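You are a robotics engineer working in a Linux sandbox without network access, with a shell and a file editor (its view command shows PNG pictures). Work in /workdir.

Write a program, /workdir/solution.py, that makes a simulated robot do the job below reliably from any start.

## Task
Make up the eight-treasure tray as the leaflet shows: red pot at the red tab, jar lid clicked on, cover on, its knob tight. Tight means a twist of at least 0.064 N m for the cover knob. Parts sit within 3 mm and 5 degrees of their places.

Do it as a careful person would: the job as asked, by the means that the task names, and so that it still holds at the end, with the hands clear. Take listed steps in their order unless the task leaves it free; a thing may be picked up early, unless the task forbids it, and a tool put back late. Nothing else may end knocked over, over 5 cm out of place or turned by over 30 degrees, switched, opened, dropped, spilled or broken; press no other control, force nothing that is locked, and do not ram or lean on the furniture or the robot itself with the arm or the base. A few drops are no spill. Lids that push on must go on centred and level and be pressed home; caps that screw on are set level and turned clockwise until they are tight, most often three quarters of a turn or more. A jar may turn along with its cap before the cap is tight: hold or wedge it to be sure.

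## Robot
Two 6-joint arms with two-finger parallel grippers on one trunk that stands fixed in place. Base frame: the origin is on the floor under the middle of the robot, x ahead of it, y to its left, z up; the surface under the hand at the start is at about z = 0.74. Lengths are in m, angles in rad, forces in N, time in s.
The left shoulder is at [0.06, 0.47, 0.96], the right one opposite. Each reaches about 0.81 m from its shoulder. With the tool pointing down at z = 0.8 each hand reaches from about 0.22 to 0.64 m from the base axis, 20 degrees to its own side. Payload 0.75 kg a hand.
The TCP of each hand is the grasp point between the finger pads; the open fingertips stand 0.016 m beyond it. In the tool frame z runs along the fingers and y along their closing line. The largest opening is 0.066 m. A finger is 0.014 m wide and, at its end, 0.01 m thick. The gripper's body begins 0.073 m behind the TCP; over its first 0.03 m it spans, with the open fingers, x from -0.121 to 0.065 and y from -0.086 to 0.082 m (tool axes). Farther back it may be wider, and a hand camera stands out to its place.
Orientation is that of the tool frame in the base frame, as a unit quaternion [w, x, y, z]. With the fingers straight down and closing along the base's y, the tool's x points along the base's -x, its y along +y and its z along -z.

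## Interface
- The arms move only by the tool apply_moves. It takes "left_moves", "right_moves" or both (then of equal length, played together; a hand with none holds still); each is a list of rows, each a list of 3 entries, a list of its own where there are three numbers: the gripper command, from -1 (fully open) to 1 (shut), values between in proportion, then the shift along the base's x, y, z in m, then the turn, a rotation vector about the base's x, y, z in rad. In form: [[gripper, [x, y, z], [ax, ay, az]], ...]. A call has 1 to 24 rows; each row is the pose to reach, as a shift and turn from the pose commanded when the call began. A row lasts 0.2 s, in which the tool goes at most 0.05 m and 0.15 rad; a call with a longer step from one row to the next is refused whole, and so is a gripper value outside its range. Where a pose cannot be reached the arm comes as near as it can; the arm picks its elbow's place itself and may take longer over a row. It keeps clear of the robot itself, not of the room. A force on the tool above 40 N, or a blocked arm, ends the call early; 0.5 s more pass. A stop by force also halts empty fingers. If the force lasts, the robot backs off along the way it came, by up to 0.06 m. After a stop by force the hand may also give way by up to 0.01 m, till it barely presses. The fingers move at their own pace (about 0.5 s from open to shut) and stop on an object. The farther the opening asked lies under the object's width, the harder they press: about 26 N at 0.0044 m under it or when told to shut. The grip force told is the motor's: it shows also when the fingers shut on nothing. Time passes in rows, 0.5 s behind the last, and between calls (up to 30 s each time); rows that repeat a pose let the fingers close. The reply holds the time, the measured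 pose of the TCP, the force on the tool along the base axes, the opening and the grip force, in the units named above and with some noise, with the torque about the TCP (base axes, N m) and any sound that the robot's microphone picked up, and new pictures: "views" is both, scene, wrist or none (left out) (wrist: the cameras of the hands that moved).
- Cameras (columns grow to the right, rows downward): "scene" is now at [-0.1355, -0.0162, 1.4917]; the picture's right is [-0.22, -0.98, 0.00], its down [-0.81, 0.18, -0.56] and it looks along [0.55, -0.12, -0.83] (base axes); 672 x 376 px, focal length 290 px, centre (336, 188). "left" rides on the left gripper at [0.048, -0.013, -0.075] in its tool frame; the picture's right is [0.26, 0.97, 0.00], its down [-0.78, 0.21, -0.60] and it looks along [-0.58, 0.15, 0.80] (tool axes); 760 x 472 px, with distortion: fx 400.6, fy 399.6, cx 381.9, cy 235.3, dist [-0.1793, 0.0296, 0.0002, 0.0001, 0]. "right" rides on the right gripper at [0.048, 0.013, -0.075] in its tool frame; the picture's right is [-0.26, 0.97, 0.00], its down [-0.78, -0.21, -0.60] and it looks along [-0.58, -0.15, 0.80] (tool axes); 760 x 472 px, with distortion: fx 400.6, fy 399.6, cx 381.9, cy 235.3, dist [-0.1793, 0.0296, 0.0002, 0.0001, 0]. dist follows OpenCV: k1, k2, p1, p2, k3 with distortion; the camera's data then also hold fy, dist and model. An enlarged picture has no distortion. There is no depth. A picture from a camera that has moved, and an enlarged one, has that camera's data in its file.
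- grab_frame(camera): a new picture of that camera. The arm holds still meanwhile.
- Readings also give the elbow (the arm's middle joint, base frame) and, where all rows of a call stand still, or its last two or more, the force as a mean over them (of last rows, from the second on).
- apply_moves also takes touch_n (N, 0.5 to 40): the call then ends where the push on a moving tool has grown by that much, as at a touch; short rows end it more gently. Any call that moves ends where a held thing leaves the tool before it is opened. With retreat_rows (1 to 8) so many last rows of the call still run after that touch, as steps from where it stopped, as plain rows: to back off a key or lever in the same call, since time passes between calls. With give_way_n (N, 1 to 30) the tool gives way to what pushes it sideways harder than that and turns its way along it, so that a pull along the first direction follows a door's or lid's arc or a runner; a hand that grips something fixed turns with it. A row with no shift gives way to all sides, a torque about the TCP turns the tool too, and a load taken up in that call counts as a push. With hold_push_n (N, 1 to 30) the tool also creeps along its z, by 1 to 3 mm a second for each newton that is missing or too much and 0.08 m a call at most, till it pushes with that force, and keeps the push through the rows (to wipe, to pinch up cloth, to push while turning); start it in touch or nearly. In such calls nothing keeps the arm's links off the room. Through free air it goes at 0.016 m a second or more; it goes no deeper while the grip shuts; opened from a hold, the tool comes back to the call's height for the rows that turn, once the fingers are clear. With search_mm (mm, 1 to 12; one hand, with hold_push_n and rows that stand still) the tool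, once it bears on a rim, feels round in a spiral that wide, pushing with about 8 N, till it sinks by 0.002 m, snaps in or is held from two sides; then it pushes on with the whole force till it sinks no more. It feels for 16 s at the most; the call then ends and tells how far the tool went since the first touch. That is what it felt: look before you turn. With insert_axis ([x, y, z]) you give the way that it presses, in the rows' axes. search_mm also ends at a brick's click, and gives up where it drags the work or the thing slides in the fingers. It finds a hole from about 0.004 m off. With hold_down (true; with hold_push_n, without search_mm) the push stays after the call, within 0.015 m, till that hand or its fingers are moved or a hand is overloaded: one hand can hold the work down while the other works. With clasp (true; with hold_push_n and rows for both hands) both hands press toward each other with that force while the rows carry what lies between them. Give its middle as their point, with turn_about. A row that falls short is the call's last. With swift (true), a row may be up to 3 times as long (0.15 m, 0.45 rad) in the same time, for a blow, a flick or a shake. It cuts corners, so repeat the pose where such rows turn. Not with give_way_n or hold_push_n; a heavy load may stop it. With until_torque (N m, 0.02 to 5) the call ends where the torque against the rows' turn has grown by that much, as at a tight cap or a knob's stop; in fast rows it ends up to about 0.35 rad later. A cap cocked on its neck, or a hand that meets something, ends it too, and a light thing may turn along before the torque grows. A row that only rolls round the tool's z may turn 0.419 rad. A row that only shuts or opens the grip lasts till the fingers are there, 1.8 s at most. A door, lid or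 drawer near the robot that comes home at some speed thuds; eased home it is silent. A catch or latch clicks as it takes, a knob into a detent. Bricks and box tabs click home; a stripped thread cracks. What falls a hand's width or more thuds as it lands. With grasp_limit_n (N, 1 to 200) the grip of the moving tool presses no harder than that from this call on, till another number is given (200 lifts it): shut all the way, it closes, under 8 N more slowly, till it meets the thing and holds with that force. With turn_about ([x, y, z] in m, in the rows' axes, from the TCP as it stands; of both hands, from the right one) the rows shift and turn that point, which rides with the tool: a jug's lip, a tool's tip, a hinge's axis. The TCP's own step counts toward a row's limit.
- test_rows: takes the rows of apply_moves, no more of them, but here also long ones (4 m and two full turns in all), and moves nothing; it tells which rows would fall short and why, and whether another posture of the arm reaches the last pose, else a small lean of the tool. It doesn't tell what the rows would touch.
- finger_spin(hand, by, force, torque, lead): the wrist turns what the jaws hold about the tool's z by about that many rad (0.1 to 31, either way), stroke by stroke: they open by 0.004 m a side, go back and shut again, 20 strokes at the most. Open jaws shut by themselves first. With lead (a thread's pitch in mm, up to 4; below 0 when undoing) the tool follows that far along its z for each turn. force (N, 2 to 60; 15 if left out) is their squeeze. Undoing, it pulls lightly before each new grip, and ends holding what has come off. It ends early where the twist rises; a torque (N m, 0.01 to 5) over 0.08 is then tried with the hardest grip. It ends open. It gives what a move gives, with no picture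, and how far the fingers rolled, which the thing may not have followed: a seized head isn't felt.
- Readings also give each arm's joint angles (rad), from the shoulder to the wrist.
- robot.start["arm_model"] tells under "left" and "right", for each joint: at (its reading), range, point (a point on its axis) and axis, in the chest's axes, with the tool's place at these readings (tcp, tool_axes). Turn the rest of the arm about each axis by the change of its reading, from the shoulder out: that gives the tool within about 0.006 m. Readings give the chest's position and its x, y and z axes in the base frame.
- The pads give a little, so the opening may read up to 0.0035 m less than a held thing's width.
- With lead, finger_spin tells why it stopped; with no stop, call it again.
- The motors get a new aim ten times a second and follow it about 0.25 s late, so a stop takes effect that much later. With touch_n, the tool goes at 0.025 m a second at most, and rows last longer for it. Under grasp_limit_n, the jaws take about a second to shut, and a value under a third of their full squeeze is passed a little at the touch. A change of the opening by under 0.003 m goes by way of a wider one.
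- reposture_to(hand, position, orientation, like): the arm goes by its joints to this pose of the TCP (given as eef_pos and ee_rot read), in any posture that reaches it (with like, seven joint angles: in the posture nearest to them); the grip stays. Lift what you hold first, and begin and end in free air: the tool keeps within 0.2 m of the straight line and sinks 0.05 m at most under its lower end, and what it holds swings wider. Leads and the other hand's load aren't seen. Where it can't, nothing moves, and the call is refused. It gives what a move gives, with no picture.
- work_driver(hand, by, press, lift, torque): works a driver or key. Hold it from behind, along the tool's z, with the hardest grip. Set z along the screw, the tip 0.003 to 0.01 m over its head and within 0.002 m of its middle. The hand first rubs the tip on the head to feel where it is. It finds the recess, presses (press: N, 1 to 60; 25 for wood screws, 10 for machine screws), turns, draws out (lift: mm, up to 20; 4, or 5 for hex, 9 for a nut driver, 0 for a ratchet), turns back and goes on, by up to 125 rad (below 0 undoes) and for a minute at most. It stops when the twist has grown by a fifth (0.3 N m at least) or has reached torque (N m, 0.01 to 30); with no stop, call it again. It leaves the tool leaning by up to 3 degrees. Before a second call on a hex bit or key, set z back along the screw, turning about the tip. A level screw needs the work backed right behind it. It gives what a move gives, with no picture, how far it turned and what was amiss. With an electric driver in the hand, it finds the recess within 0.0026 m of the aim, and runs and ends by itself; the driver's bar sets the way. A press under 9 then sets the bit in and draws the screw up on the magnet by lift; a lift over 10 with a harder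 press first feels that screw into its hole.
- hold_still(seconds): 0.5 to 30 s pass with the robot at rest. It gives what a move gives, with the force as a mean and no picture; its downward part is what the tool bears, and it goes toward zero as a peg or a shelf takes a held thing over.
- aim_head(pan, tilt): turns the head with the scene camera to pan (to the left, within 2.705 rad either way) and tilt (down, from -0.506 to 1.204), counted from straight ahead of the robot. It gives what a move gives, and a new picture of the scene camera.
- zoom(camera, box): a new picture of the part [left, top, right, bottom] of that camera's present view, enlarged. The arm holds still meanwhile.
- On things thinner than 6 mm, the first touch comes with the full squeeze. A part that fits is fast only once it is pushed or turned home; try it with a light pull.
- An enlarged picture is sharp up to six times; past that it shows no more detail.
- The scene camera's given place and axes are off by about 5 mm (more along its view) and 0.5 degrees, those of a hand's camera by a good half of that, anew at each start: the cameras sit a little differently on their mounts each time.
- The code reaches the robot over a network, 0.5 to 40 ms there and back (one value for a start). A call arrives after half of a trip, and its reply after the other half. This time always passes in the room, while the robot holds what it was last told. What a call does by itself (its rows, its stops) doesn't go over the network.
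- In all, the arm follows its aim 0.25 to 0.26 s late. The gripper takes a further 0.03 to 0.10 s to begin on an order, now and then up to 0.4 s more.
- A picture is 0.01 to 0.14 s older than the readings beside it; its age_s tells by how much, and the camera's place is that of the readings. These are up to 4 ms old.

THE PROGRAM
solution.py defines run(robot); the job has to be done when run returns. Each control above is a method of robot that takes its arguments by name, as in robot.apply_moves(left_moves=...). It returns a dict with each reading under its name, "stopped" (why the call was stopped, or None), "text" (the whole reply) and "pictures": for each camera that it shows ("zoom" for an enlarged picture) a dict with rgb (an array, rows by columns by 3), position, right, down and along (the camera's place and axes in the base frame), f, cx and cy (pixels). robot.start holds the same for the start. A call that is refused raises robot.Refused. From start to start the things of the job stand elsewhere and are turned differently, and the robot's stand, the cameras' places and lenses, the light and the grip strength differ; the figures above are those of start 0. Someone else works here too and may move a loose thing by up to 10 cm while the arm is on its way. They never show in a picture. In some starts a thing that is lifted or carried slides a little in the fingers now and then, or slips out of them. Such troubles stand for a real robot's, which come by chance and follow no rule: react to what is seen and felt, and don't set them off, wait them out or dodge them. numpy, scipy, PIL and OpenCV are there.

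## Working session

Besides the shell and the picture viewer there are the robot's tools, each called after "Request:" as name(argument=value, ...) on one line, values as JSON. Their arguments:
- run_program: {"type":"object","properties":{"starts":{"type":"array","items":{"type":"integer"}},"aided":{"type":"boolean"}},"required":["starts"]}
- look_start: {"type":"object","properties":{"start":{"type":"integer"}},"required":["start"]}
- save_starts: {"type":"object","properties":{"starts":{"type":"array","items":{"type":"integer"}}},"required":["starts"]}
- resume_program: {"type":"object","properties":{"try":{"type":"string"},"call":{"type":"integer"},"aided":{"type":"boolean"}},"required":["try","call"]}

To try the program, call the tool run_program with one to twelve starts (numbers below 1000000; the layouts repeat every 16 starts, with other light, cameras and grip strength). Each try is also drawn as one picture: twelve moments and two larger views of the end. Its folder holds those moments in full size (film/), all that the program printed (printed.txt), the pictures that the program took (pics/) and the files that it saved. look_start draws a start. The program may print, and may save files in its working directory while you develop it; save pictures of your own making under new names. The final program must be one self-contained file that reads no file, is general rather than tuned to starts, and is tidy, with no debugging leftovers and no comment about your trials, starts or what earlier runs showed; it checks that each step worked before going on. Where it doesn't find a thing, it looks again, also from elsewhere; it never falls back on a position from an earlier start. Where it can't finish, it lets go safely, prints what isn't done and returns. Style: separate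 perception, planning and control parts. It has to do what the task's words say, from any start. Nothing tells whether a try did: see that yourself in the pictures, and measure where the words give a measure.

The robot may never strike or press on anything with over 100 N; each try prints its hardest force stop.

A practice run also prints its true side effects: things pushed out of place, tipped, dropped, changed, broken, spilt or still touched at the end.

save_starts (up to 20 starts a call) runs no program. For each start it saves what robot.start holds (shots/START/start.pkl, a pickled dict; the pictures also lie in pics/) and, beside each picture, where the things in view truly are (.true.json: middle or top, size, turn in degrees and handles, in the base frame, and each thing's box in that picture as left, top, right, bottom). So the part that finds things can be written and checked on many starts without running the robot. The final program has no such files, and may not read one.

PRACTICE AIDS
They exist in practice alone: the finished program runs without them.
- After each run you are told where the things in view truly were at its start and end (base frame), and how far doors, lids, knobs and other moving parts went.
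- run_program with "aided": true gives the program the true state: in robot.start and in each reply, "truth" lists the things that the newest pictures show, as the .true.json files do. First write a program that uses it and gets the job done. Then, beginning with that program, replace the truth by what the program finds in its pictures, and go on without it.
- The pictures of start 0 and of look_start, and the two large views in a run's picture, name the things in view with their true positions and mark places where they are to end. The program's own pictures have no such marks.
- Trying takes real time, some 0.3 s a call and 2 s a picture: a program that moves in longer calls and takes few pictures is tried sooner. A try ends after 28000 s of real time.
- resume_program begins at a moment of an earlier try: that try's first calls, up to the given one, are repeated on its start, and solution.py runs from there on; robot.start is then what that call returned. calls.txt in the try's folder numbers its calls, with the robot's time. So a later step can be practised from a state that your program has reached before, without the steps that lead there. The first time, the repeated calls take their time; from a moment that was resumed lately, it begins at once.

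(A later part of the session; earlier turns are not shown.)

```bash
cd /workdir && cat src/00_head.py src/05_chain.py src/10_shapes.py src/15_models.py
```

```text
"""Makes up the eight-treasure tray: jar, lid, eight pots, cover and knob, in the leaflet's order.

Parts of this file: geometry, models of the things, perception, planning, control and the job itself.
Poses are 4 x 4 matrices in the base frame; lengths are in m and angles in rad.
"""
import collections
import functools
import itertools

import cv2
import numpy as np
from scipy.linalg import block_diag
from scipy.spatial import ConvexHull
from scipy.spatial.transform import Rotation

DEG = np.pi / 180
UP = np.array([0.0, 0.0, 1.0])
DOWN = np.diag([-1.0, 1.0, -1.0])
TABLE_Z = 0.74


class Trouble(Exception):
    """A step cannot be done."""


class Changed(Trouble):
    """Something has been found in a new place, so the plan no longer holds."""


# ======================================================================================================
# Geometry
# ======================================================================================================

def rot_x(angle):
    c, s = np.cos(angle), np.sin(angle)
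    return np.array([[1, 0, 0], [0, c, -s], [0, s, c]])


def rot_y(angle):
    c, s = np.cos(angle), np.sin(angle)
    return np.array([[c, 0, s], [0, 1, 0], [-s, 0, c]])


def rot_z(angle):
    c, s = np.cos(angle), np.sin(angle)
    return np.array([[c, -s, 0], [s, c, 0], [0, 0, 1]])


def rot_of(vector):
    return cv2.Rodrigues(np.asarray(vector, float))[0]


def vector_of(rotation):
    return Rotation.from_matrix(rotation).as_rotvec()


def pose_of(place=(0, 0, 0), rotation=None):
    pose = np.eye(4)
    pose[:3, 3] = place
    if rotation is not None:
        pose[:3, :3] = rotation
    return pose


def inverse(pose):
    return pose_of(-pose[:3, :3].T @ pose[:3, 3], pose[:3, :3].T)


def carry(pose, points):
    """Points of a pose's own frame, in the frame that the pose is given in."""
    return np.asarray(points) @ pose[:3, :3].T + pose[:3, 3]


def shifted(pose, shift):
    return pose_of(shift) @ pose


def raised(pose, height):
    return shifted(pose, height * UP)


def turned(pose, angle):
    """A pose turned about the upright through its own origin."""
    return pose_of(pose[:3, 3], rot_z(angle) @ pose[:3, :3])


def standing(place, yaw):
    return pose_of([place[0], place[1], TABLE_Z], rot_z(yaw))


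def twisted(pose, twist, pivot):
    """A pose after a shift (twist[:3]) and a turn about a pivot (twist[3:]), both along the base axes."""
    turn = rot_of(twist[3:])
    return pose_of(pivot + twist[:3] + turn @ (pose[:3, 3] - pivot), turn @ pose[:3, :3])


def twist_between(start, end):
    return np.r_[end[:3, 3] - start[:3, 3], vector_of(end[:3, :3] @ start[:3, :3].T)]


def yaw_of(pose):
    return np.arctan2(pose[1, 0] - pose[0, 1], pose[0, 0] + pose[1, 1])


def tilt_of(pose):
    return np.arccos(np.clip(pose[2, 2], -1, 1))


def wrapped(angle, period=2 * np.pi):
    return (angle + period / 2) % period - period / 2


def unit(vectors):
    return vectors / np.maximum(np.linalg.norm(vectors, axis=-1, keepdims=True), 1e-12)


def length(vector):
    return float(np.linalg.norm(vector))


# ======================================================================================================
# Kinematics
# ======================================================================================================

class Chain:
    """One arm's links. Joints: waist, shoulder, elbow, forearm roll, wrist pitch and wrist roll."""

    UPPER_ARM, ELBOW_SET, FOREARM, HAND = np.hypot(0.3, 0.06), np.arctan2(0.06, 0.3), 0.3, 0.1997
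    LONGEST_SPAN = 0.6
    TOOL_AXES = np.array([[0.0, 0, 1], [0, 1, 0], [-1, 0, 0]])
    LOW = np.array([-3.05, -1.81, 0.035, -3.05, 0.0, -3.05])
    HIGH = np.array([3.05, 1.22, 3.10, 3.05, 2.19, 3.05])
    MARGINS = np.array([0.1, 0.03, 0.5, 0.2, 0.35, 0.15])

    def __init__(self, side, start):
        self.shoulder = np.add(start["chest position"], start["arm_model"][side]["point"][1])
        self.senses = np.array([1, 1, 1, 1, 1, 1] if side == "right" else [-1, 1, 1, -1, 1, -1])

    def from_reading(self, angles):
        return self.senses * np.delete(angles, 2)

    def as_reading(self, joints):
        return np.insert(self.senses * joints, 2, 0.0)

    def links(self, joints):
        """A point on each joint's axis, the axes, and the tool's pose."""
        waist = rot_z(joints[0])
        upper = waist @ rot_y(joints[1] + self.ELBOW_SET)
        forearm = waist @ rot_y(joints[1] + joints[2] - np.pi / 2) @ rot_x(joints[3])
        hand = forearm @ rot_y(joints[4]) @ rot_x(joints[5])
        elbow = self.shoulder + self.UPPER_ARM * upper[:, 2]
        wrist = elbow + self.FOREARM * forearm[:, 0]
        return (np.array([self.shoulder, self.shoulder, elbow, wrist, wrist, wrist]),
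                np.array([UP, waist[:, 1], waist[:, 1], forearm[:, 0], forearm[:, 1], hand[:, 0]]),
                pose_of(wrist + self.HAND * hand[:, 0], hand @ self.TOOL_AXES))

    def pose(self, joints):
        return self.links(joints)[2]

    def jacobian(self, joints):
        points, axes, pose = self.links(joints)
        return np.vstack([np.cross(axes, pose[:3, 3] - points).T, axes.T])

    def solve(self, poses):
        """The joints for one tool pose or an array of them; beyond the arm's reach the elbow comes out overstretched."""
        wrist = poses[..., :3, 3] - self.HAND * poses[..., :3, 2] - self.shoulder
        beyond = np.maximum(np.linalg.norm(wrist, axis=-1) - self.LONGEST_SPAN, 0)
        span = np.clip(np.linalg.norm(wrist, axis=-1), 0.05, self.LONGEST_SPAN)
        waist = np.arctan2(wrist[..., 1], wrist[..., 0])
        rise = np.arcsin(unit(wrist)[..., 2])
        corner = [np.arccos(np.clip((a * a + span * span - b * b) / (2 * a * span), -1, 1))
                  for a, b in ((self.UPPER_ARM, self.FOREARM), (self.FOREARM, self.UPPER_ARM))]
        shoulder, pitch = np.pi / 2 - rise - corner[0] - self.ELBOW_SET, corner[1] - rise
        cw, sw, cp, sp = np.cos(waist), np.sin(waist), np.cos(pitch), np.sin(pitch)
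        forearm = np.stack([cw * cp, sw * cp, -sp, -sw, cw, 0 * cw, cw * sp, sw * sp, cp], axis=-1)
        hand = forearm.reshape(*waist.shape, 3, 3) @ poses[..., :3, :3] @ self.TOOL_AXES.T
        elbow = pitch - shoulder + np.pi / 2 - 15 * beyond
        return np.stack([waist, shoulder, elbow, np.arctan2(hand[..., 1, 0], -hand[..., 2, 0]),
                         np.arccos(np.clip(hand[..., 0, 0], -1, 1)), np.arctan2(hand[..., 0, 1], hand[..., 0, 2])], axis=-1)

    def within_reach(self, joints):
        return np.clip(joints, self.LOW + [0, 0, 0.43, 0, 0.2, 0], self.HIGH)

    def leeway(self, joints):
        """How far the joints are from their ends, a stretched elbow and a straight wrist; below 0 they are too near."""
        return (np.minimum(joints - self.LOW, self.HIGH - joints) - self.MARGINS).min(axis=-1)

# ======================================================================================================
# Models: convex solids, with the edges by which they show in a picture
# ======================================================================================================

def along_edge(start, end, spacing):
    count = max(1, int(length(end - start) / spacing))
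    return start + np.outer((np.arange(count) + 0.5) / count, end - start)


class Solid:
    """A convex body. With a paint, its outline is looked for; without one it only hides what is behind it. A glossy
    face loses its colour when it is seen at a slant of less than `gloss`."""

    def __init__(self, corners, paint=None, shows=None, spacing=0.0025, gloss=0.0):
        hull = ConvexHull(corners)
        self.corners, self.paint, self.gloss = hull.points[hull.vertices], paint, gloss
        self.planes = hull.equations[np.unique(hull.equations.round(6) + 0.0, axis=0, return_index=True)[1]]
        self.centre = (self.corners.min(axis=0) + self.corners.max(axis=0)) / 2
        self.radius = np.linalg.norm(self.corners - self.centre, axis=1).max()
        rows = []
        for face, neighbours in enumerate(hull.neighbors if paint else []):
            for other in neighbours[neighbours > face]:
                normals = hull.equations[[face, other], :3]
                start, end = hull.points[np.intersect1d(hull.simplices[face], hull.simplices[other])]
                if normals[0] @ normals[1] < 0.99999 and (shows is None or shows(start, end)):
                    rows += [[point, unit(end - start), *normals] for point in along_edge(start, end, spacing)]
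        self.edges = np.array(rows).reshape(-1, 4, 3)

    def outline(self, eye):
        """Point, direction and inward direction of the edges that bound the solid as seen from an eye."""
        facing = np.einsum("nkj,nj->nk", self.edges[:, 2:], unit(eye - self.edges[:, 0]))
        edges = self.edges[(facing.min(axis=1) < 0) & (facing.max(axis=1) > self.gloss)]
        return np.stack([edges[:, 0], edges[:, 1], -unit(edges[:, 2] + edges[:, 3])], axis=1)

    def cuts(self, starts, ends, margin=0.0):
        """Which of the straight lines from starts to ends pass through the solid, grown by a margin."""
        ends = np.broadcast_to(ends, starts.shape)
        run = ends - starts
        share = np.clip(np.einsum("nj,nj->n", self.centre - starts, run) / np.einsum("nj,nj->n", run, run), 0, 1)
        near = np.linalg.norm(starts + share[:, None] * run - self.centre, axis=1) < self.radius + abs(margin)
        if near.any():
            height = starts[near] @ self.planes[:, :3].T + self.planes[:, 3] - margin
            slope = run[near] @ self.planes[:, :3].T
            slope[np.abs(slope) < 1e-12] = 1e-12
            crossing = -height / slope
            enter = np.where(slope < 0, crossing, 0).max(axis=1)
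            leave = np.where(slope > 0, crossing, 1).min(axis=1)
            near[near] = np.maximum(enter, 0) < np.minimum(leave, 1)
        return near


class Border:
    """The border of a level face that is lighter than what lies next to it.

    The corners run counterclockwise round the face as seen from above. With `fold`, the face ends at a wall that
    goes down, and the border counts only where that wall is in sight.
    """

    def __init__(self, corners, paint, fold=False, closed=True, spacing=0.0025):
        corners = np.asarray(corners, float)
        pairs = zip(corners, np.roll(corners, -1, axis=0) if closed else corners[1:])
        self.edges = np.array([[point, unit(end - start), np.cross(UP, unit(end - start))]
                               for start, end in pairs for point in along_edge(start, end, spacing)])
        self.paint, self.fold = paint, fold

    def outline(self, eye):
        sight = unit(eye - self.edges[:, 0])
        shown = sight[:, 2] > 0.12
        if self.fold:
            shown &= np.einsum("nj,nj->n", sight, self.edges[:, 2]) < -0.15
        return self.edges[shown]


class Shape:
    """`glass` holds the solids that are in the way of the hand and do not count for the eye."""

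    def __init__(self, solids, borders=(), glass=()):
        self.solids, self.borders, self.glass = list(solids), list(borders), list(glass)
        self.hull = Solid(np.vstack([solid.corners for solid in self.solids]))


def ring(radius, z, count=40):
    angles = np.arange(count) * 2 * np.pi / count
    return np.stack([radius * np.cos(angles), radius * np.sin(angles), np.full(count, z)], axis=1)


def octagon(apothem, z):
    return ring(apothem / np.cos(np.pi / 8), z, 8) @ rot_z(np.pi / 8).T


def turned_body(profile, count=40):
    return np.vstack([ring(radius, z, count) for radius, z in profile])


def box(xs, ys, zs):
    return np.array(list(itertools.product(xs, ys, zs)), float)


def octagon_walls(section, paint, shown_above=-1.0):
    """The eight sides of an octagonal ring with a convex section of (apothem, z) corners."""
    side = np.array([[a, sign * a * np.tan(np.pi / 8), z] for a, z in section for sign in (-1, 1)])
    return [Solid(side @ rot_z(k * np.pi / 4).T, paint, lambda a, b: length(a - b) > 0.02 and a[2] > shown_above, 0.004)
            for k in range(8)]


# Each thing's origin lies on the table under its middle. A pot's x points to its narrow end, the tray's to its tab.

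POT_ORDER = ("red", "teal", "orange", "purple", "yellow", "blue", "pink", "green")  # counterclockwise from the tab
TRAY_FLOOR, TRAY_LEDGE, TRAY_RIDGE, TRAY_LIP = 0.006, 0.020, 0.0198, 0.029
TRAY_TAB = box((0.121, 0.131), (-0.012, 0.012), (0.008,))
POT_RADIUS = 0.0703
JAR_TOP, LID_HEIGHT, LID_SEAT = 0.046, 0.0116, 0.040
COVER_SEAT, COVER_DISC, COVER_STUD = 0.0215, 0.044, 0.053
KNOB_PERCH = 0.007  # over the disc, before the thread has taken it
THREAD_LENGTH, THREAD_PITCH = 0.006, 0.001


def pot_shape(paint):
    def wedge(half_length, half_width):
        narrow = half_width - 2 * half_length * np.tan(np.pi / 8)
        return np.array([[half_length, -narrow, 0.032], [half_length, narrow, 0.032],
                         [-half_length, half_width, 0.032], [-half_length, -half_width, 0.032]])

    top, window = wedge(0.037, 0.04185), wedge(0.031, 0.03287)
    fin = np.vstack([box((-0.0195, 0.0045), (-0.006, 0.006), (0.032, 0.0487)),
                     box((-0.0187, 0.0037), (-0.0052, 0.0052), (0.0495,))])
    sills = [Border(window[a] + np.outer(span, window[b] - window[a]), paint, closed=False)
             for a, b, span in ((2, 1, (0.05, 0.85)), (0, 3, (0.15, 0.95)), (3, 2, (0.05, 0.38)), (3, 2, (0.62, 0.95)))]
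    return Shape([Solid(np.vstack([top, top * [1, 1, 0]]), paint, gloss=0.25), Solid(fin, paint)], [Border(top, paint, fold=True), *sills])


def tray_shape():
    def ridge(middle):
        return [(middle - 0.0015, TRAY_FLOOR), (middle - 0.0015, TRAY_RIDGE - 0.003), (middle, TRAY_RIDGE),
                (middle + 0.0015, TRAY_RIDGE - 0.003), (middle + 0.0015, TRAY_FLOOR)]

    lip = [(0.1126, TRAY_LEDGE), (0.1126, 0.0266), (0.1114, 0.0286), (0.1088, 0.0286), (0.1085, 0.0283), (0.1085, TRAY_LEDGE)]
    divider = np.array([[x, y, z] for x in (0.0357, 0.1164) for y, z in ridge(0)])
    return Shape([Solid(np.vstack([octagon(0.1175, 0), octagon(0.1175, 0.004)]), "black", lambda a, b: a[2] + b[2] < 0.001, 0.004),
                  *octagon_walls([(a, z) for a in (0.1085, 0.1175) for z in (0.004, TRAY_LEDGE)], "black", TRAY_LEDGE - 0.001),
                  *octagon_walls(lip, "gold", TRAY_LEDGE + 0.001), *octagon_walls(ridge(0.0305), "gold", TRAY_FLOOR + 0.001),
                  *[Solid(divider @ rot_z((k + 0.5) * np.pi / 4).T, "gold",
                          lambda a, b: length(a - b) > 0.03 and a[2] > TRAY_FLOOR + 0.002, 0.004) for k in range(8)]],
                 glass=[Solid(box((0.1175, 0.136), (-0.019, 0.019), (0, 0.012)))])


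def cover_shape():
    metal = [Solid(turned_body([(0.0154, COVER_DISC - 0.002), (0.0154, COVER_DISC)], 32), "gold"),
             Solid(turned_body([(0.002, COVER_DISC), (0.002, COVER_STUD)], 16), "gold", None, 0.001)]
    return Shape([*octagon_walls([(a, z) for a in (0.1125, 0.1164) for z in (0.0421, 0.0427)], "trim"),
                  *octagon_walls([(a, z) for a in (0.1161, 0.1166) for z in (0, 0.0038)], "trim"), *metal],
                 glass=[Solid(np.vstack([octagon(0.1166, 0), octagon(0.1166, 0.0427)]))])


def jar_shape():
    return Shape([Solid(turned_body([(0.026, 0), (0.028, 0.002), (0.028, 0.0375), (0.027, 0.0385)]), "white"),
                  Solid(turned_body([(0.0238, 0.0385), (0.0238, JAR_TOP)]), "white")],
                 [Border(ring(0.0238, JAR_TOP), "white"), Border(ring(0.0215, JAR_TOP)[::-1], "white")])


def lid_shape():
    return Shape([Solid(turned_body([(0.0283, 0), (0.0283, 0.0096), (0.0277, 0.011), (0.0263, LID_HEIGHT)]), "gold")])


def knob_shape():
    return Shape([Solid(turned_body([(0.0142, 0.0103), (0.0147, 0.0108), (0.0147, 0.025), (0.0142, 0.0255)], 24), "red", None, 0.0015),
                  Solid(turned_body([(0.0106, 0), (0.0106, 0.0103)], 24), "gold", None, 0.0015)])


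# The gripper, in the tool frame. A finger's sections are its spans along x and y, at a z.

WIDEST_GAP = 0.066
PAD = np.array([0.0033, 0.0, 0.0127])
FINGER_SECTIONS = (((-0.0017, 0.0083), (0.0, 0.0017), 0.0167), ((-0.0152, 0.016), (0.0037, 0.0185), -0.022),
                   ((-0.019, 0.0215), (0.004, 0.026), -0.04), ((-0.021, 0.028), (0.005, 0.029), -0.051),
                   ((-0.02, 0.025), (0.007, 0.03), -0.068))
HAND_BLOCKS = (((-0.024, 0.024), (-0.086, 0.086), (-0.098, -0.073)), ((0.03, 0.065), (-0.027, 0.027), (-0.095, -0.073)),
               ((-0.121, -0.03), (-0.025, 0.025), (-0.125, -0.085)), ((-0.03, 0.03), (-0.035, 0.035), (-0.22, -0.11)))
HAND_SOLIDS = [Solid(box(*block)) for block in HAND_BLOCKS]


@functools.lru_cache(None)
def finger_shape(gap):
    """Both fingers at an opening; only their ends are looked for in pictures."""
    sections = [box(xs, ys, (z,)) + [0, gap / 2, 0] for xs, ys, z in FINGER_SECTIONS]
    return Shape(Solid(np.vstack(sections[k:k + 2]) * [1, side, 1], None if k else "black", lambda a, b: max(a[2], b[2]) > 0, 0.001)
                 for k in range(len(sections) - 1) for side in (1, -1))


@functools.lru_cache(None)
def hand_points(gap):
    """Points spread over the fingers, at an opening, and over the body of the hand."""
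    sections = [box(xs, ys, (z,)) + [0, gap / 2, 0] for xs, ys, z in FINGER_SECTIONS]
    finger = np.vstack([np.linspace(a, b, 1 + int(abs(a - b)[0, 2] / 0.012), endpoint=False).reshape(-1, 3)
                        for a, b in zip(sections, sections[1:])])
    blocks = [box(*(np.linspace(low, high, 2 + int((high - low) / step)) for (low, high), step in zip(block, (0.025, 0.025, 0.06))))
              for block in HAND_BLOCKS]
    return np.vstack([finger, finger * [1, -1, 1], *blocks])
```

```bash
cd /workdir && cat src/50_skills.py src/40_arm.py
```

```text
# ======================================================================================================
# Control: skills
# ======================================================================================================

class Hands:
    """Moves the arms about, grips things and sets them down, always by what the hand's camera shows."""

    LIGHT_GRIP, FIRM_GRIP = 10, 19  # N
    TIGHT_TWIST = 0.11  # N m; well over what is asked, as the reading is coarse
    SHORT_TURN = 6 * DEG

    def __init__(self, kit, arms, eyes, planner):
        self.kit, self.arms, self.eyes, self.planner = kit, arms, eyes, planner
        self.working = None

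    def travel(self, arm, pose):
        if self.working is not arm:
            self.park()
            self.working = arm
        for run_of_joints in self.planner.path(arm, pose):
            arm.follow(run_of_joints, 0.12 if arm.load else 0.22)

    def park(self):
        if self.working:
            self.travel(self.working, self.working.calibration.true_pose(self.working.rest))
            self.working = None

    def look_over(self, arm, x, y):
        """Looks down on the table with a hand's camera, by which the arm also learns where it is."""
        self.travel(arm, pose_of([x, y, TABLE_Z + 0.2], DOWN))
        self.eyes.look(arm)

    def sight(self, arm, thing, glance=False):
        """Looks at a thing that may have moved a little, and makes sure that nothing round it has been put elsewhere."""
        amiss = self.eyes.look(arm, thing, with_head=thing.placed and not glance)
        if glance or amiss:
            self.check_round(arm, thing.pose)
        if thing.placed:
            thing.placed = thing not in amiss and self.kit.sits(thing)
            if not thing.placed:
                raise Trouble(f"the {thing.name} does not sit in its place")
            self.kit.seat(thing)
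        if thing in amiss:
            raise Trouble(f"the {thing.name} is not where it should be")
        if thing.askew and self.kit.sits(thing):
            self.kit.seat(thing)
            raise Changed(f"the {thing.name} has settled into its place")

    def check_round(self, arm, pose):
        for thing in self.eyes.glance(pose[:3, 3], arm.load):
            raise Changed(f"the {thing.name} has been moved")

    def reach(self, leg):
        """Brings the open fingers round a thing's handle."""
        arm, thing = leg.arm, leg.thing
        arm.wanted_gap = leg.gap
        self.travel(arm, self.planner.viewpoint(arm, thing.pose @ leg.grip))
        self.sight(arm, thing, glance=True)
        arm.go(raised(thing.pose @ leg.grip, thing.clearance() + 0.004), 0.06)
        self.sight(arm, thing)
        arm.settle(raised(thing.pose @ leg.grip, thing.clearance()), 0.0012)
        arm.go(thing.pose @ leg.grip, 0.03)
        self.close_in(leg)

    def close_in(self, leg):
        leg.arm.settle(leg.thing.pose @ leg.grip, 0.0012, 2)
        if leg.arm.miss(leg.thing.pose @ leg.grip) > 0.0035:
            raise Trouble(f"the fingers did not get round the {leg.thing.name}")

    def grip(self, leg, squeeze=200):
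        arm, thing = leg.arm, leg.thing
        arm.set_gap(0.0, grasp_limit_n=squeeze)
        if not max(0.001, leg.width - 0.004) < arm.gap < leg.width + 0.003:
            raise Trouble(f"the fingers shut to {arm.gap * 1000:.1f} mm on the {thing.name}")

    def take(self, leg):
        arm, thing = leg.arm, leg.thing
        self.reach(leg)
        self.grip(leg)
        arm.load, arm.hold = thing, inverse(arm.tool) @ thing.pose
        arm.hold[1, 3] -= carry(arm.hold, carry(leg.grip, PAD))[1]
        self.eyes.look(arm)

    def let_go(self, leg):
        """Opens the fingers, draws them back and looks where the thing has come to rest."""
        arm, thing = leg.arm, leg.thing
        held, arm.load = arm.tool @ arm.hold, None
        arm.set_gap(leg.gap)
        self.kit.put(thing, pose_of([*held[:2, 3], self.goal_of(leg)[2, 3]], rot_z(yaw_of(held))))
        thing.placed = leg.spot is None
        self.draw_back(leg)

    def draw_back(self, leg):
        arm, tool = leg.arm, leg.arm.tool
        arm.go(raised(tool, leg.thing.clearance() + 0.002), 0.04)
        arm.go(self.planner.viewpoint(arm, tool), 0.08)
        self.sight(arm, leg.thing)

    def goal_of(self, leg):
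        return turned(self.kit.place_of(leg.thing), leg.turn) if leg.spot is None else leg.spot

    def over(self, leg, height, offset=(0, 0, 0)):
        """The tool's pose that holds the load at a height over its goal, with an offset along the load's axes."""
        return raised(self.goal_of(leg), height) @ pose_of(offset) @ inverse(leg.arm.hold)

    def height_of(self, leg):
        return leg.arm.tool[2, 3] - self.over(leg, 0)[2, 3]

    def carry_over(self, leg, height):
        """Lifts the load and carries it to a height over its goal."""
        leg.arm.go(raised(leg.arm.tool, 0.015), 0.04)
        self.travel(leg.arm, self.over(leg, height))
        self.sight_load(leg)

    def sight_load(self, leg):
        """Looks how the load sits in the fingers, and makes sure that its goal is as it was."""
        arm, tray = leg.arm, self.kit.tray
        if not arm.holding:
            raise Trouble(f"the {leg.thing.name} has slipped out of the fingers")
        if leg.spot is not None:
            self.eyes.look(arm)
            self.check_round(arm, leg.spot)
        elif amiss := set(self.eyes.look(arm, tray, with_head=True)) & {leg.thing, tray}:
            self.check_round(arm, tray.pose)
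            raise Trouble(f"the {amiss.pop().name} is not where it should be")

    def move_to_spot(self, leg):
        self.take(leg)
        self.put_down(leg)

    def put_down(self, leg):
        self.carry_over(leg, 0.06)
        if self.lower_till_it_bears(leg) > 0.025:
            self.planner.give_up(leg.spot)
            raise Trouble(f"something is in the way of the {leg.thing.name}")
        self.let_go(leg)

    def lower_till_it_bears(self, leg):
        """Lowers the load in short steps, and gives the height over its goal at which it stops."""
        for height in np.arange(-0.002, self.height_of(leg) - 0.006, 0.014)[::-1]:
            leg.arm.go(self.over(leg, height), 0.04 if height > 0 else 0.02, free=False)
            if self.height_of(leg) > height + 0.007:
                break
        return self.height_of(leg)

    def move_into_tray(self, leg):
        self.take(leg)
        self.carry_over(leg, leg.thing.depth + 0.022)
        self.lower_in(leg)
        self.let_go(leg)

    def lower_in(self, leg):
        """Lowers the load into its place; a pot keeps inward until it is past the tray's lip. Where it does not go down it
        is lifted again."""
        arm, depth = leg.arm, leg.thing.depth
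        inward = np.array([0.002, 0, 0]) * (leg.thing in self.kit.pots)
        for _ in range(3):
            arm.go(self.over(leg, depth + 0.008, inward))
            self.sight_load(leg)
            arm.settle(self.over(leg, depth + 0.005, inward), 0.0008)
            if self.ease_down(leg, max(0, depth - 0.008), 0.75 * inward) and self.ease_down(leg, -0.002, 0.2 * inward):
                return
        raise Trouble(f"the {leg.thing.name} does not go down into its place")

    def ease_down(self, leg, height, offset):
        """Lowers the load to a height, and works it round a little if it catches on an edge. Tells whether it got there."""
        arm, goal = leg.arm, self.over(leg, height, offset)
        arm.go(goal, 0.02, free=False)
        if self.height_of(leg) > height + 0.005:
            circle = [self.over(leg, self.height_of(leg) - 0.004, offset + aside) for aside in ring(0.002, 0, 8)]
            arm.follow(arm.calibration.joints_for(np.array(circle + [goal])), 0.008, free=False)
        return self.height_of(leg) < height + 0.006

    def drag_tray(self, leg):
        self.take(leg)
        for _ in range(3):
            leg.arm.go(leg.spot @ inverse(leg.arm.hold), 0.02, free=False)
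        self.let_go(leg)

    def press_lid(self, leg):
        """Presses the middle of the lid with the shut fingertips, harder and harder, until it is heard to snap."""
        arm, lid, sounds = leg.arm, leg.thing, self.eyes.link.sounds
        arm.wanted_gap = 0.012
        self.travel(arm, raised(lid.pose @ leg.grip, 0.012))
        self.sight(arm, lid)
        arm.settle(raised(lid.pose @ leg.grip, 0.005), 0.0012)
        arm.go(raised(lid.pose @ leg.grip, -0.002), 0.02, free=False)
        touch = arm.tool
        for force in range(6, 31, 4):
            if "snap" not in sounds:
                arm.go(touch, force=-force * UP, free=False)
        arm.go(raised(touch, 0.02), 0.04, free=False)
        if "snap" not in sounds:
            raise Trouble("the jar lid does not click")

    def turn(self, leg, angle, speed, force=0.0):
        """Turns the hand clockwise about the upright through the thing that it is to grip, following the thread."""
        arm, start = leg.arm, leg.arm.tool
        middle, sink = carry(start, inverse(leg.grip)[:3, 3]), THREAD_PITCH / (2 * np.pi) * UP
        arc = [twisted(start, np.r_[-sink * turn, -UP * turn], middle) for turn in np.linspace(0, angle, 31)]
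        arm.follow(arm.calibration.joints_for(np.array(arc)), speed, -force * UP, free=False)

    def turn_back(self, leg):
        """Opens the fingers and brings them round the knob to the beginning of a stroke."""
        arm, knob = leg.arm, leg.thing
        arm.set_gap(leg.gap)
        angle = (yaw_of(knob.pose @ leg.grip @ inverse(arm.tool)) + 0.5) % (2 * np.pi) - 0.5
        arc = [turned(knob.pose, -turn) @ leg.grip for turn in np.linspace(angle, 0, 31)]
        arm.follow(arm.calibration.joints_for(np.array(arc)), 0.2)
        self.sight(arm, knob)
        self.close_in(leg)

    def run_down(self, leg, swing):
        """Runs the knob down its stud, with a grip so light that the fingers slip once it is seated."""
        turns_left = 2 * THREAD_LENGTH / THREAD_PITCH
        while turns_left > 0:
            self.grip(leg, self.LIGHT_GRIP)
            self.turn(leg, swing, 0.12, force=1.5)
            self.turn_back(leg)
            if self.kit.knob_travel() > THREAD_LENGTH - 1.5 * THREAD_PITCH:
                turns_left = min(turns_left, 1.5)
            turns_left -= swing / (2 * np.pi)
        if self.kit.knob_travel() < THREAD_LENGTH - 2 * THREAD_PITCH:
            raise Trouble("the cover knob does not run down its stud")

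    def twists(self, leg, swing):
        """Turns the hand in short steps, and gives the twist in the wrist after each."""
        for _ in range(round(swing / self.SHORT_TURN)):
            self.turn(leg, self.SHORT_TURN, 0.05, force=1.5 * (leg.arm.wanted_gap == 0))
            yield leg.arm.twist()

    def tighten(self, leg, swing):
        """Turns the knob with a firm grip until the wrist feels it tight, in two grips running. The grip stays light
        enough to slip before the tray turns along."""
        friction, felt = np.mean(list(self.twists(leg, 3 * self.SHORT_TURN))), 0
        for squeeze in np.linspace(self.FIRM_GRIP, 1.5 * self.FIRM_GRIP, 12):
            self.turn_back(leg)
            if felt == 2:
                return
            self.grip(leg, squeeze)
            felt = felt + 1 if any(twist - friction > self.TIGHT_TWIST for twist in self.twists(leg, min(swing, 60 * DEG))) else 0
        raise Trouble("the cover knob does not get tight")

    def screw_on(self, leg, swing):
        self.reach(leg)
        if self.kit.knob_travel() < THREAD_LENGTH - THREAD_PITCH:
            self.run_down(leg, swing)
        self.tighten(leg, swing)
        self.draw_back(leg)

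    def get_clear(self):
        """After a trouble: puts down what the working hand still holds, lets go and parks the arm."""
        arm = self.working
        if arm is None:
            return
        if arm.load and not arm.holding:
            arm.load.pose = None
        if not arm.holding or arm.load is self.kit.tray:
            arm.load = None
            arm.set_gap(min(WIDEST_GAP, arm.gap + 0.016))
        arm.go(raised(arm.tool, max(0.0, TABLE_Z + 0.13 - arm.tool[2, 3])), 0.06, free=False)
        arm.swing_to(arm.chain.within_reach(arm.joints))
        if arm.load:
            self.put_down(self.planner.refuge(arm))
        self.park()

    def unload(self):
        """The last resort: lowers what the working hand holds right where it is, and lets go when it bears."""
        arm = self.working
        if arm and arm.load:
            held = arm.tool @ arm.hold
            leg = Leg(arm.load, arm, inverse(arm.hold), arm.gap, shifted(held, (TABLE_Z - held[2, 3]) * UP))
            self.lower_till_it_bears(leg)
            arm.load, leg.thing.pose = None, None
            arm.set_gap(leg.gap)


# ======================================================================================================
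# Control: the link to the robot, and its arms
# ======================================================================================================

class Link:
    """The robot and its newest readings."""

    def __init__(self, robot):
        self.robot, self.readings, self.sounds = robot, dict(robot.start), []

    def call(self, control, **arguments):
        try:
            reply = getattr(self.robot, control)(**arguments)
        except self.robot.Refused as refusal:
            raise Trouble(f"the robot refused {control}: {refusal}") from refusal
        self.readings.update(reply)
        self.sounds += [line[len("heard:"):].strip() for line in reply["text"].splitlines() if line.startswith("heard:")]
        return reply


class Arm:
    """One arm. Its soft joints sag and stick, so each command leads the joint angles that are wanted.

    `tool` is the true pose of the tool, `aim` the pose last commanded, `load` the thing in the hand and `hold` that
    thing's pose in the tool frame.
    """

    STIFFNESS = np.array([43.0, 265, 227, 18, 37, 10])  # N m / rad
    BREAKAWAY = np.array([0.001, 0.0015, 0.002, 0.002, 0.002, 0.002])  # a shorter way gets only a part of the lead

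    def __init__(self, link, side):
        self.link, self.side, self.sign = link, side, 1 if side == "left" else -1
        self.chain = Chain(side, link.readings)
        self.calibration = Calibration(self.chain)
        self.aim = self.chain.pose(self.joints)
        self.mount = inverse(self.aim) @ camera_pose(link.readings["pictures"][side])
        self.rest = self.chain.solve(pose_of([0.3, 0.56 * self.sign, 1.03], rot_z(0.36 * self.sign) @ DOWN))
        self.wanted_gap, self.bias = WIDEST_GAP, np.zeros(6)
        self.load = self.hold = None

    def reading(self, name):
        return self.link.readings[f"{self.side}_{name}"]

    @property
    def joints(self):
        """The joint angles, with the digits that their readings lack taken from the position of the tool."""
        joints = self.chain.from_reading(self.reading("joint angles"))
        jacobian = self.chain.jacobian(joints)[:3]
        miss = self.reading("eef_pos") - self.chain.pose(joints)[:3, 3]
        return joints + jacobian.T @ np.linalg.solve(jacobian @ jacobian.T + 0.02 * np.eye(3), miss)

    @property
    def tool(self):
        return self.calibration.true_pose(self.joints)

    @property
    def gap(self):
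        return max(0.0, self.reading("finger_gap"))

    @property
    def holding(self):
        return self.load is not None and self.gap > 0.002

    def lead(self, joints, senses, force):
        """How far the command must lie beyond the joints for them to get there, moving in these senses."""
        points, axes, pose = self.chain.links(joints)
        outreach = length((points[3] - points[0])[:2]) - 0.45
        levers = axes @ np.cross(pose[:3, 2], -UP)
        sag = np.array([0, -0.0193 - 0.045 * outreach, -0.0082, -0.019 * levers[3], -0.0095 * levers[4], 0])
        friction = np.array([0.0053, 0.0127 + 0.02 * outreach, 0.0088, 0.0024, 0.0036, 0.0056])
        return sag + senses * friction + np.cross(axes, pose[:3, 3] - points) @ force / self.STIFFNESS

    def command(self, poses, **options):
        """Sends poses as rows, adding rows where a step would be too long."""
        rows, grip = [self.aim], float(np.clip(1 - 2 * self.wanted_gap / WIDEST_GAP, -1, 1))
        for pose in poses:
            start, step = rows[-1], twist_between(rows[-1], pose)
            count = int(max(length(step[:3]) / 0.048, length(step[3:]) / 0.145)) + 1
            rows += [twisted(start, step * (k + 1) / count, start[:3, 3]) for k in range(count)]
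        for first in range(1, len(rows), 24):
            twists = [twist_between(self.aim, pose) for pose in rows[first:first + 24]]
            moves = {f"{self.side}_moves": [[grip, twist[:3].tolist(), twist[3:].tolist()] for twist in twists]}
            reply = self.link.call("apply_moves", views="none", **moves, **options)
            self.aim = rows[first:first + 24][-1]
            if reply["stopped"]:
                self.aim = self.chain.pose(self.joints + self.lead(self.joints, 0, np.zeros(3)))
                raise Trouble(f"the {self.side} arm was stopped: {reply['stopped']}")

    def follow(self, path, speed, force=np.zeros(3), free=True):
        """Moves along a path of joint angles, easing in and out. In free air it learns from what is left of the way."""
        path = np.vstack([self.joints, self.chain.within_reach(path)])
        places = np.array([self.chain.pose(joints)[:3, 3] for joints in path])
        steps = np.maximum(np.linalg.norm(np.diff(places, axis=0), axis=1), 0.25 * np.abs(np.diff(path, axis=0)).max(axis=1))
        way = np.r_[0, np.cumsum(steps + 1e-9)]
        count = int(way[-1] / (0.2 * speed)) + 2
        shares = np.linspace(0, 1, count + 1)[1:]
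        marks = way[-1] * (shares - 0.1 * np.sin(2 * np.pi * shares))
        previous, senses, poses = path[0], np.zeros(6), []
        for joints in np.stack([np.interp(marks, way, angles) for angles in path.T], axis=1):
            previous, senses = joints, np.clip(senses + (joints - previous) / self.BREAKAWAY, -1, 1)
            pose = self.chain.pose(joints + self.lead(joints, senses, force))
            poses.append(twisted(pose, self.bias, pose[:3, 3]))
        self.command(poses)
        if free:
            left = self.chain.jacobian(path[-1]) @ ((path[-1] - self.joints) * (np.abs(senses) > 0.99))
            self.bias += 0.4 * left / max(1.0, length(left[:3]) / 0.008, length(left[3:]) / 0.03)

    def go(self, pose, speed=0.04, **options):
        """Moves the tool straight to a true pose."""
        start, step = self.tool, twist_between(self.tool, pose)
        line = np.array([twisted(start, share * step, start[:3, 3]) for share in np.linspace(0, 1, 9)[1:]])
        self.follow(self.calibration.joints_for(line), speed, **options)

    def miss(self, pose):
        """How far the tool is from a pose, sideways; height and turn count less."""
        step = twist_between(self.tool, pose)
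        return length(step * [1, 1, 0.4, 0.04, 0.04, 0.04])

    def settle(self, pose, tolerance=0.001, tries=4):
        for _ in range(tries):
            if self.miss(pose) < tolerance:
                break
            self.go(pose)

    def swing_to(self, joints):
        """Goes to a posture by the robot's own planning, after which the commanded pose is known."""
        pose = self.chain.pose(joints)
        x, y, z, w = Rotation.from_matrix(pose[:3, :3]).as_quat()
        self.link.call("reposture_to", hand=self.side, position=pose[:3, 3].tolist(), orientation=[w, x, y, z],
                       like=self.chain.as_reading(joints).tolist())
        self.aim, self.bias = pose, np.zeros(6)

    def twist(self):
        """The clockwise twist that the wrist bears, its own friction included, as a mean over some readings."""
        torques = [self.link.call("hold_still", seconds=0.5)[f"{self.side}_torque"] for _ in range(5)]
        return -np.mean(torques, axis=0) @ self.tool[:3, 2]

    def set_gap(self, gap, **options):
        self.wanted_gap = gap
        self.command([self.aim] * 2, **options)
```

```bash
cd /workdir && cat src/28_eyes.py src/22_things.py
```

```text
# ======================================================================================================
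# Perception: looking with the head and with the hands
# ======================================================================================================

def camera_pose(picture):
    axes = np.array([picture["right"], picture["down"], picture["along"]]).T
    return pose_of(picture["position"], Rotation.from_matrix(axes).as_matrix())


class Eyes:
    """Keeps the poses of the kit's things, and the arms' calibration, in line with what the cameras show."""

    FOREIGN_CELL = 0.004

    def __init__(self, link, kit):
        self.link, self.kit = link, kit
        self.head = self.head_picture = self.hand_view = None
        self.foreign = np.zeros(table_grid(self.FOREIGN_CELL).shape[:2], np.float32)

    def aim_head(self, pan, tilt):
        self.head_picture = self.link.call("aim_head", pan=pan, tilt=tilt)["pictures"]["scene"]
        pose = camera_pose(self.head_picture)
        self.head = Body(pose, doubt=free_doubt(0.006, 0.01) + doubt_along(0.012 * pose[:3, 2]))

    def close_up(self, middle, reach_x, reach_y):
        """An enlarged view from the head of a part of the table."""
        whole = View(self.head_picture, self.head)
        pixels = np.clip(whole.project(box((-reach_x, reach_x), (-reach_y, reach_y), (0.02,)) + [*middle[:2], TABLE_Z]), 0, whole.size)
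        corners = [*np.floor(pixels.min(axis=0)), *np.ceil(pixels.max(axis=0))]
        picture = self.link.call("zoom", camera="scene", box=[int(corner) for corner in corners])["pictures"]["zoom"]
        return View(picture, self.head)

    def survey(self):
        """With the arms out of the way, looks over the whole table and finds whatever is not where it was."""
        kit = self.kit
        views = [self.close_up((x, y), 0.18, 0.33) for x in (0.36, 0.64) for y in (0.29, -0.29)]
        unconfirmed = self.unconfirmed(views)
        self.find([thing for thing in kit.things if thing.pose is None or thing in unconfirmed], views)
        if kit.found():
            self.fit_from_head(views)
            self.foreign = foreign_heights(views, kit.found(), self.FOREIGN_CELL)

    def glance(self, middle, load=None):
        """Checks from the head on what stands round a place. Gives the things that it finds elsewhere than they were."""
        view, moved = self.close_up(middle, 0.2, 0.28), []
        for thing in self.unconfirmed([view]):
            pose = None if thing is load else self.locate(thing, [view], near=thing.pose[:3, 3])[0]
            if pose is not None and length((pose - thing.pose)[:3, 3]) > 0.008:
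                self.kit.put(thing, pose)
                moved.append(thing)
        return moved

    def find(self, things, views):
        """Looks for things anew: first as they stand on the table, then as they may lie after a fall."""
        kit, shares = self.kit, {}
        for thing in things:
            if not kit.contents(thing):
                thing.pose = None
        for thing in things:
            pose, shares[thing] = self.locate(thing, views)
            if pose is not None:
                kit.put(thing, pose)
        for thing in things:
            if thing is not kit.tray and shares[thing] < 0.8:
                pose, share = self.locate(thing, views, fallen=True)
                if share > shares[thing] + 0.1:
                    thing.pose = pose

    def locate(self, thing, views, **options):
        if self.kit.contents(thing):
            return self.trace_tray()
        others = [other for other in self.kit.found() if other is not thing]
        pose, share = locate(thing, views, others, **options)
        if thing is self.kit.tray and pose is not None:
            turn = tab_turn(Body(pose), views, others)
            pose = None if turn is None else turned(pose, turn)
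        return pose, share

    def trace_tray(self):
        """Looks for the tray, with all that is in it, round the place where it was."""
        tray, best = self.kit.tray, (None, 0.5)
        view, group = self.close_up(tray.pose[:3, 3], 0.25, 0.25), self.doubt([tray, *self.kit.contents(tray)], ())
        tray.doubt = level_doubt(0.1, 10 * DEG)
        for turn in np.array([0, 8, -8, 16, -16]) * DEG:
            fit = Fit([view], group, ignored=self.kit.mirroring(), fixed_cameras=True)
            fit.start_from(np.outer([body is tray for body in fit.free], [0, 0, 0, 0, 0, turn]))
            fit.slide([(view, group)], 0.12 * view.focal[0] / length(tray.pose[:3, 3] - view.eye), step=3.0).refine((12, 7, 4, 3))
            best = max(best, (tray.pose, fit.support(*group)[1]), key=lambda trial: trial[1])
            fit.undo()
        return best

    def unconfirmed(self, views):
        """The things outside the tray, or the tray itself, that should show in views from the head and do not."""
        if not self.kit.found():
            return []
        fit = self.fit_from_head(views)
        things = [group[0] for group in self.groups(fit.sought) if fit.expected(*group) >= 25 and fit.support(*group)[1] < 0.5]
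        head = self.head.pose
        fit.undo()
        self.head.pose = head
        return things

    def fit_from_head(self, views):
        things = self.doubt(self.kit.found(), [thing for thing in self.kit.found() if not thing.placed])
        fit = Fit(views, things, ignored=self.kit.mirroring())
        return fit.slide([(view, group) for view in views for group in self.groups(things)], 8).refine((5, 3))

    def doubt(self, things, doubtful):
        for thing in things:
            thing.carrier, thing.pivot = self.kit.tray if thing.placed else None, None
            if thing in doubtful:
                thing.doubt = UNSETTLED if thing.placed else ASKEW if thing.askew else SOUGHT
            else:
                thing.doubt = SEATED if thing.placed else RESTING
        return things

    @staticmethod
    def groups(things):
        """The things, with those together that move together."""
        return [[thing for thing in things if leader in (thing, thing.carrier)] for leader in things if leader.carrier not in things]

    def find_mount(self, arm):
        """Finds from the open fingertips how the camera sits on a hand. Tells whether they showed well enough."""
        picture = self.link.call("grab_frame", camera=arm.side)["pictures"][arm.side]
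        view = View(picture, Body(arm.mount, doubt=free_doubt(0.003, 0.004)))
        fingers = Body(np.eye(4), finger_shape(round(arm.gap, 4)))
        fit = Fit([view], [fingers]).slide([(view, [fingers])], 40).refine((15, 9, 5, 3))
        if fit.support(fingers)[1] > 0.88:
            arm.mount = view.camera.pose
        return arm.mount is view.camera.pose

    def look(self, arm, *doubtful, with_head=False):
        """Takes a picture with a hand's camera and, if wanted, one of the tray with the head. The doubtful things may
        have moved a little. Gives the things that should show and do not."""
        picture = self.link.call("grab_frame", camera=arm.side)["pictures"][arm.side]
        tool, things, fingers = arm.tool, self.doubt(self.kit.found(), doubtful), finger_shape(round(arm.gap, 3)).solids
        view = self.hand_view = View(picture, Body(tool @ arm.mount, None, arm.calibration.doubt_at(arm.joints), tool[:3, 3]))
        view.blind, views = view.silhouette(tool, fingers, 7), [view]
        if with_head:
            views.append(self.close_up(self.kit.tray.pose[:3, 3] + [0.03, 0, 0], 0.17, 0.17))
            views[1].blind = views[1].silhouette(tool, fingers + HAND_SOLIDS, 5)
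        if arm.load:
            arm.load.pose, arm.load.carrier = tool @ arm.hold, view.camera
            arm.load.doubt, arm.load.pivot = held_doubt(tool), carry(tool, PAD)
        amiss = self.fit_from_hand(views, things, doubtful)
        arm.calibration.learn(view.camera.pose @ inverse(arm.mount), view.camera.covariance)
        if arm.load and arm.load not in amiss:
            arm.hold = inverse(arm.tool) @ arm.load.pose
        return amiss

    def fit_from_hand(self, views, things, doubtful):
        """Fits the things to the hand's view as they are expected and, if that leaves anything unexplained, after a wider
        search; then to all views together. Gives the things that stay unexplained."""
        spread = np.sqrt(np.diag(views[0].camera.doubt))
        reach = min(110, 3 * views[0].focal[0] * (spread[:3].max() / 0.2 + spread[3:].max()))
        ignored, trials = [thing for thing in self.kit.mirroring() if thing not in doubtful], []
        for wide in (False, True):
            fit = Fit(views, things, ignored=ignored)
            if wide:
                self.search_widely(fit, reach, doubtful)
            fit.refine((9, 5, 3))
            shares = {group[0]: fit.support(*group)[1] for group in self.groups(things) + [[thing] for thing in doubtful if thing.placed]
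                      if fit.expected(*group) >= 25}
            trials.append((fit.support(*things)[0], fit.twists, shares))
            fit.undo()
            if reach < 40 and min(shares.values(), default=1) > 0.7:
                break
        _, twists, shares = max(trials, key=lambda trial: trial[0])
        amiss = [thing for thing, share in shares.items() if share < 0.35]
        self.fit = Fit(views, things, ignored=ignored + amiss).start_from(twists).refine((4, 3))
        return amiss

    def search_widely(self, fit, reach, doubtful):
        view, groups = fit.views[0], self.groups(fit.sought)
        while reach > 20:
            fit.slide([(view, [thing for thing in fit.sought if thing.carrier is not view.camera])], reach)
            reach /= 2.2
        fit.slide([(view, group) for group in groups], 12)
        fit.slide([(view, group) for group in groups if group[0] in doubtful or group[0].carrier is view.camera], 30)

# ======================================================================================================
# The things of the job
# ======================================================================================================

def level_doubt(shift, turn):
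    return np.diag([shift, shift, 1e-5, 1e-5, 1e-5, turn]) ** 2


def free_doubt(shift, turn):
    return np.diag([shift] * 3 + [turn] * 3) ** 2


def doubt_along(shift):
    return np.outer(np.r_[shift, 0, 0, 0], np.r_[shift, 0, 0, 0])


RESTING, SOUGHT = level_doubt(0.001, 1 * DEG), level_doubt(0.008, 6 * DEG)
SEATED, UNSETTLED = level_doubt(0.0003, 0.3 * DEG), free_doubt(0.0025, 2 * DEG)
ASKEW = free_doubt(0.006, 6 * DEG)


def held_doubt(tool):
    """Between the fingers a thing slides and swivels more easily than it gives way along their closing line."""
    axes = block_diag(tool[:3, :3], tool[:3, :3])
    return axes @ np.diag([0.003, 0.001, 0.003, 0.5 * DEG, 1.5 * DEG, 0.7 * DEG]) ** 2 @ axes.T


class Handle:
    """Where a thing is gripped: above `place`, whose z is the lowest that the fingertips may come, with the fingers
    closing across one of the `widths`, which are spread evenly round the thing, starting along its y. The open fingers
    leave `play` on either side."""

    def __init__(self, place, widths, play):
        self.place, self.widths, self.play = np.array(place, float), widths, play
        self.widest_gap = min(WIDEST_GAP, max(widths) + 2 * play)


class Thing(Body):
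    """`period` is the turn after which it looks the same (0: round), and `blot` the paint, width and height of the
    patch of colour by which it is first found. `depth` is how far it sinks into or over something at its place."""

    def __init__(self, name, shape, period, blot, handle, depth=0.0):
        super().__init__(None, shape, RESTING)
        self.name, self.period, self.blot, self.handle, self.depth = name, period, blot, handle, depth
        self.height, self.placed = shape.hull.corners[:, 2].max(), False

    @property
    def askew(self):
        """Whether it lies anywhere but upright on the table or in its place."""
        return not self.placed and (tilt_of(self.pose) > 3 * DEG or self.pose[2, 3] > TABLE_Z + 0.003)

    def clearance(self):
        """How far the fingertips must rise from its handle to be well over it."""
        return self.corners()[:, 2].max() - carry(self.pose, self.handle.place)[2] + 0.008

    def corners(self):
        return carry(self.pose, self.shape.hull.corners)

    def base_points(self):
        """Points spread over its underside, in its own frame."""
        outline = cv2.convexHull(self.shape.hull.corners[:, :2].astype(np.float32))[:, 0]
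        rim = np.vstack([np.linspace(a, b, 1 + int(length(b - a) / 0.02), endpoint=False)
                         for a, b in zip(outline, np.roll(outline, -1, axis=0))])
        return np.vstack([np.c_[share * rim, np.zeros(len(rim))] for share in (1, 0.6)] + [np.zeros(3)])


class Kit:
    """The things of the job, and their places in the tray as the leaflet shows them."""

    def __init__(self):
        self.tray = Thing("tray", tray_shape(), np.pi / 4, ("black", 0.22, 0.015), Handle((0, 0.1125, 0.014), [0.009] * 2, 0.008))
        self.pots = [Thing(f"{paint} pot", pot_shape(paint), 2 * np.pi, (paint, 0.07, 0.022),
                           Handle((-0.0075, 0, 0.036), [0.012, 0.024] * 2, 0.008), TRAY_LIP - TRAY_FLOOR) for paint in POT_ORDER]
        self.jar = Thing("seed jar", jar_shape(), 0, ("red", 0.034, 0.040), Handle((0, 0, 0.022), [0.056] * 24, 0.006),
                         TRAY_RIDGE - TRAY_FLOOR)
        self.lid = Thing("jar lid", lid_shape(), 0, ("gold", 0.056, 0.008), Handle((0, 0, 0.0015), [0.057] * 24, 0.006),
                         JAR_TOP - LID_SEAT)
        self.cover = Thing("cover", cover_shape(), np.pi / 4, ("gold", 0.028, COVER_DISC),
                           Handle((0, 0, COVER_DISC + 0.0005), [0.004] * 24, 0.008), 0.018)
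        self.knob = Thing("cover knob", knob_shape(), 0, ("red", 0.03, 0.02), Handle((0, 0, 0.011), [0.029] * 24, 0.007),
                          COVER_STUD - COVER_DISC - KNOB_PERCH)
        self.things = [self.tray, *self.pots, self.cover, self.jar, self.lid, self.knob]
        self.sequence = [self.jar, self.lid, *self.pots, self.cover, self.knob]

    def found(self):
        return [thing for thing in self.things if thing.pose is not None]

    def contents(self, thing):
        return [content for content in self.sequence if content.placed and thing is self.tray]

    def mirroring(self):
        """What mirrors its neighbours in the tray too much to be told from them."""
        return [thing for thing in (self.jar, self.lid) if thing.placed]

    def put(self, thing, pose):
        """Takes note of a thing's new pose; what is in the tray goes along with it."""
        for content in self.contents(thing):
            content.pose = pose @ inverse(thing.pose) @ content.pose
        thing.pose = pose

    def place_of(self, thing):
        if thing in self.pots:
            compartment = turned(self.tray.pose, self.pots.index(thing) * np.pi / 4)
            return compartment @ pose_of([POT_RADIUS, 0, TRAY_FLOOR], rot_z(np.pi))
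        base, height = {self.jar: (self.tray, TRAY_FLOOR), self.lid: (self.jar, LID_SEAT),
                        self.cover: (self.tray, COVER_SEAT), self.knob: (self.cover, COVER_DISC + KNOB_PERCH)}[thing]
        under = base.pose if base is self.tray or base.placed else self.place_of(base)
        return pose_of(carry(under, height * UP), self.tray.pose[:3, :3])

    def sits(self, thing):
        """Whether a thing is in its place. Until it is pressed home the lid may lean a little."""
        offset = inverse(self.place_of(thing)) @ thing.pose
        lowest = -0.003 - THREAD_LENGTH * (thing is self.knob)
        return (length(offset[:2, 3]) < 0.003 and lowest < offset[2, 3] < 0.003 and tilt_of(offset) < (8 if thing is self.lid else 4) * DEG
                and (not thing.period or abs(wrapped(yaw_of(offset), thing.period)) < 4 * DEG))

    def seat(self, thing):
        """Takes note that a thing is in its place, and so level and at a known height; only the knob's may differ."""
        height = thing.pose[2, 3] if thing is self.knob else self.place_of(thing)[2, 3]
        thing.pose, thing.placed = pose_of([*thing.pose[:2, 3], height], rot_z(yaw_of(thing.pose))), True

    def knob_travel(self):
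        return self.place_of(self.knob)[2, 3] - self.knob.pose[2, 3]
```

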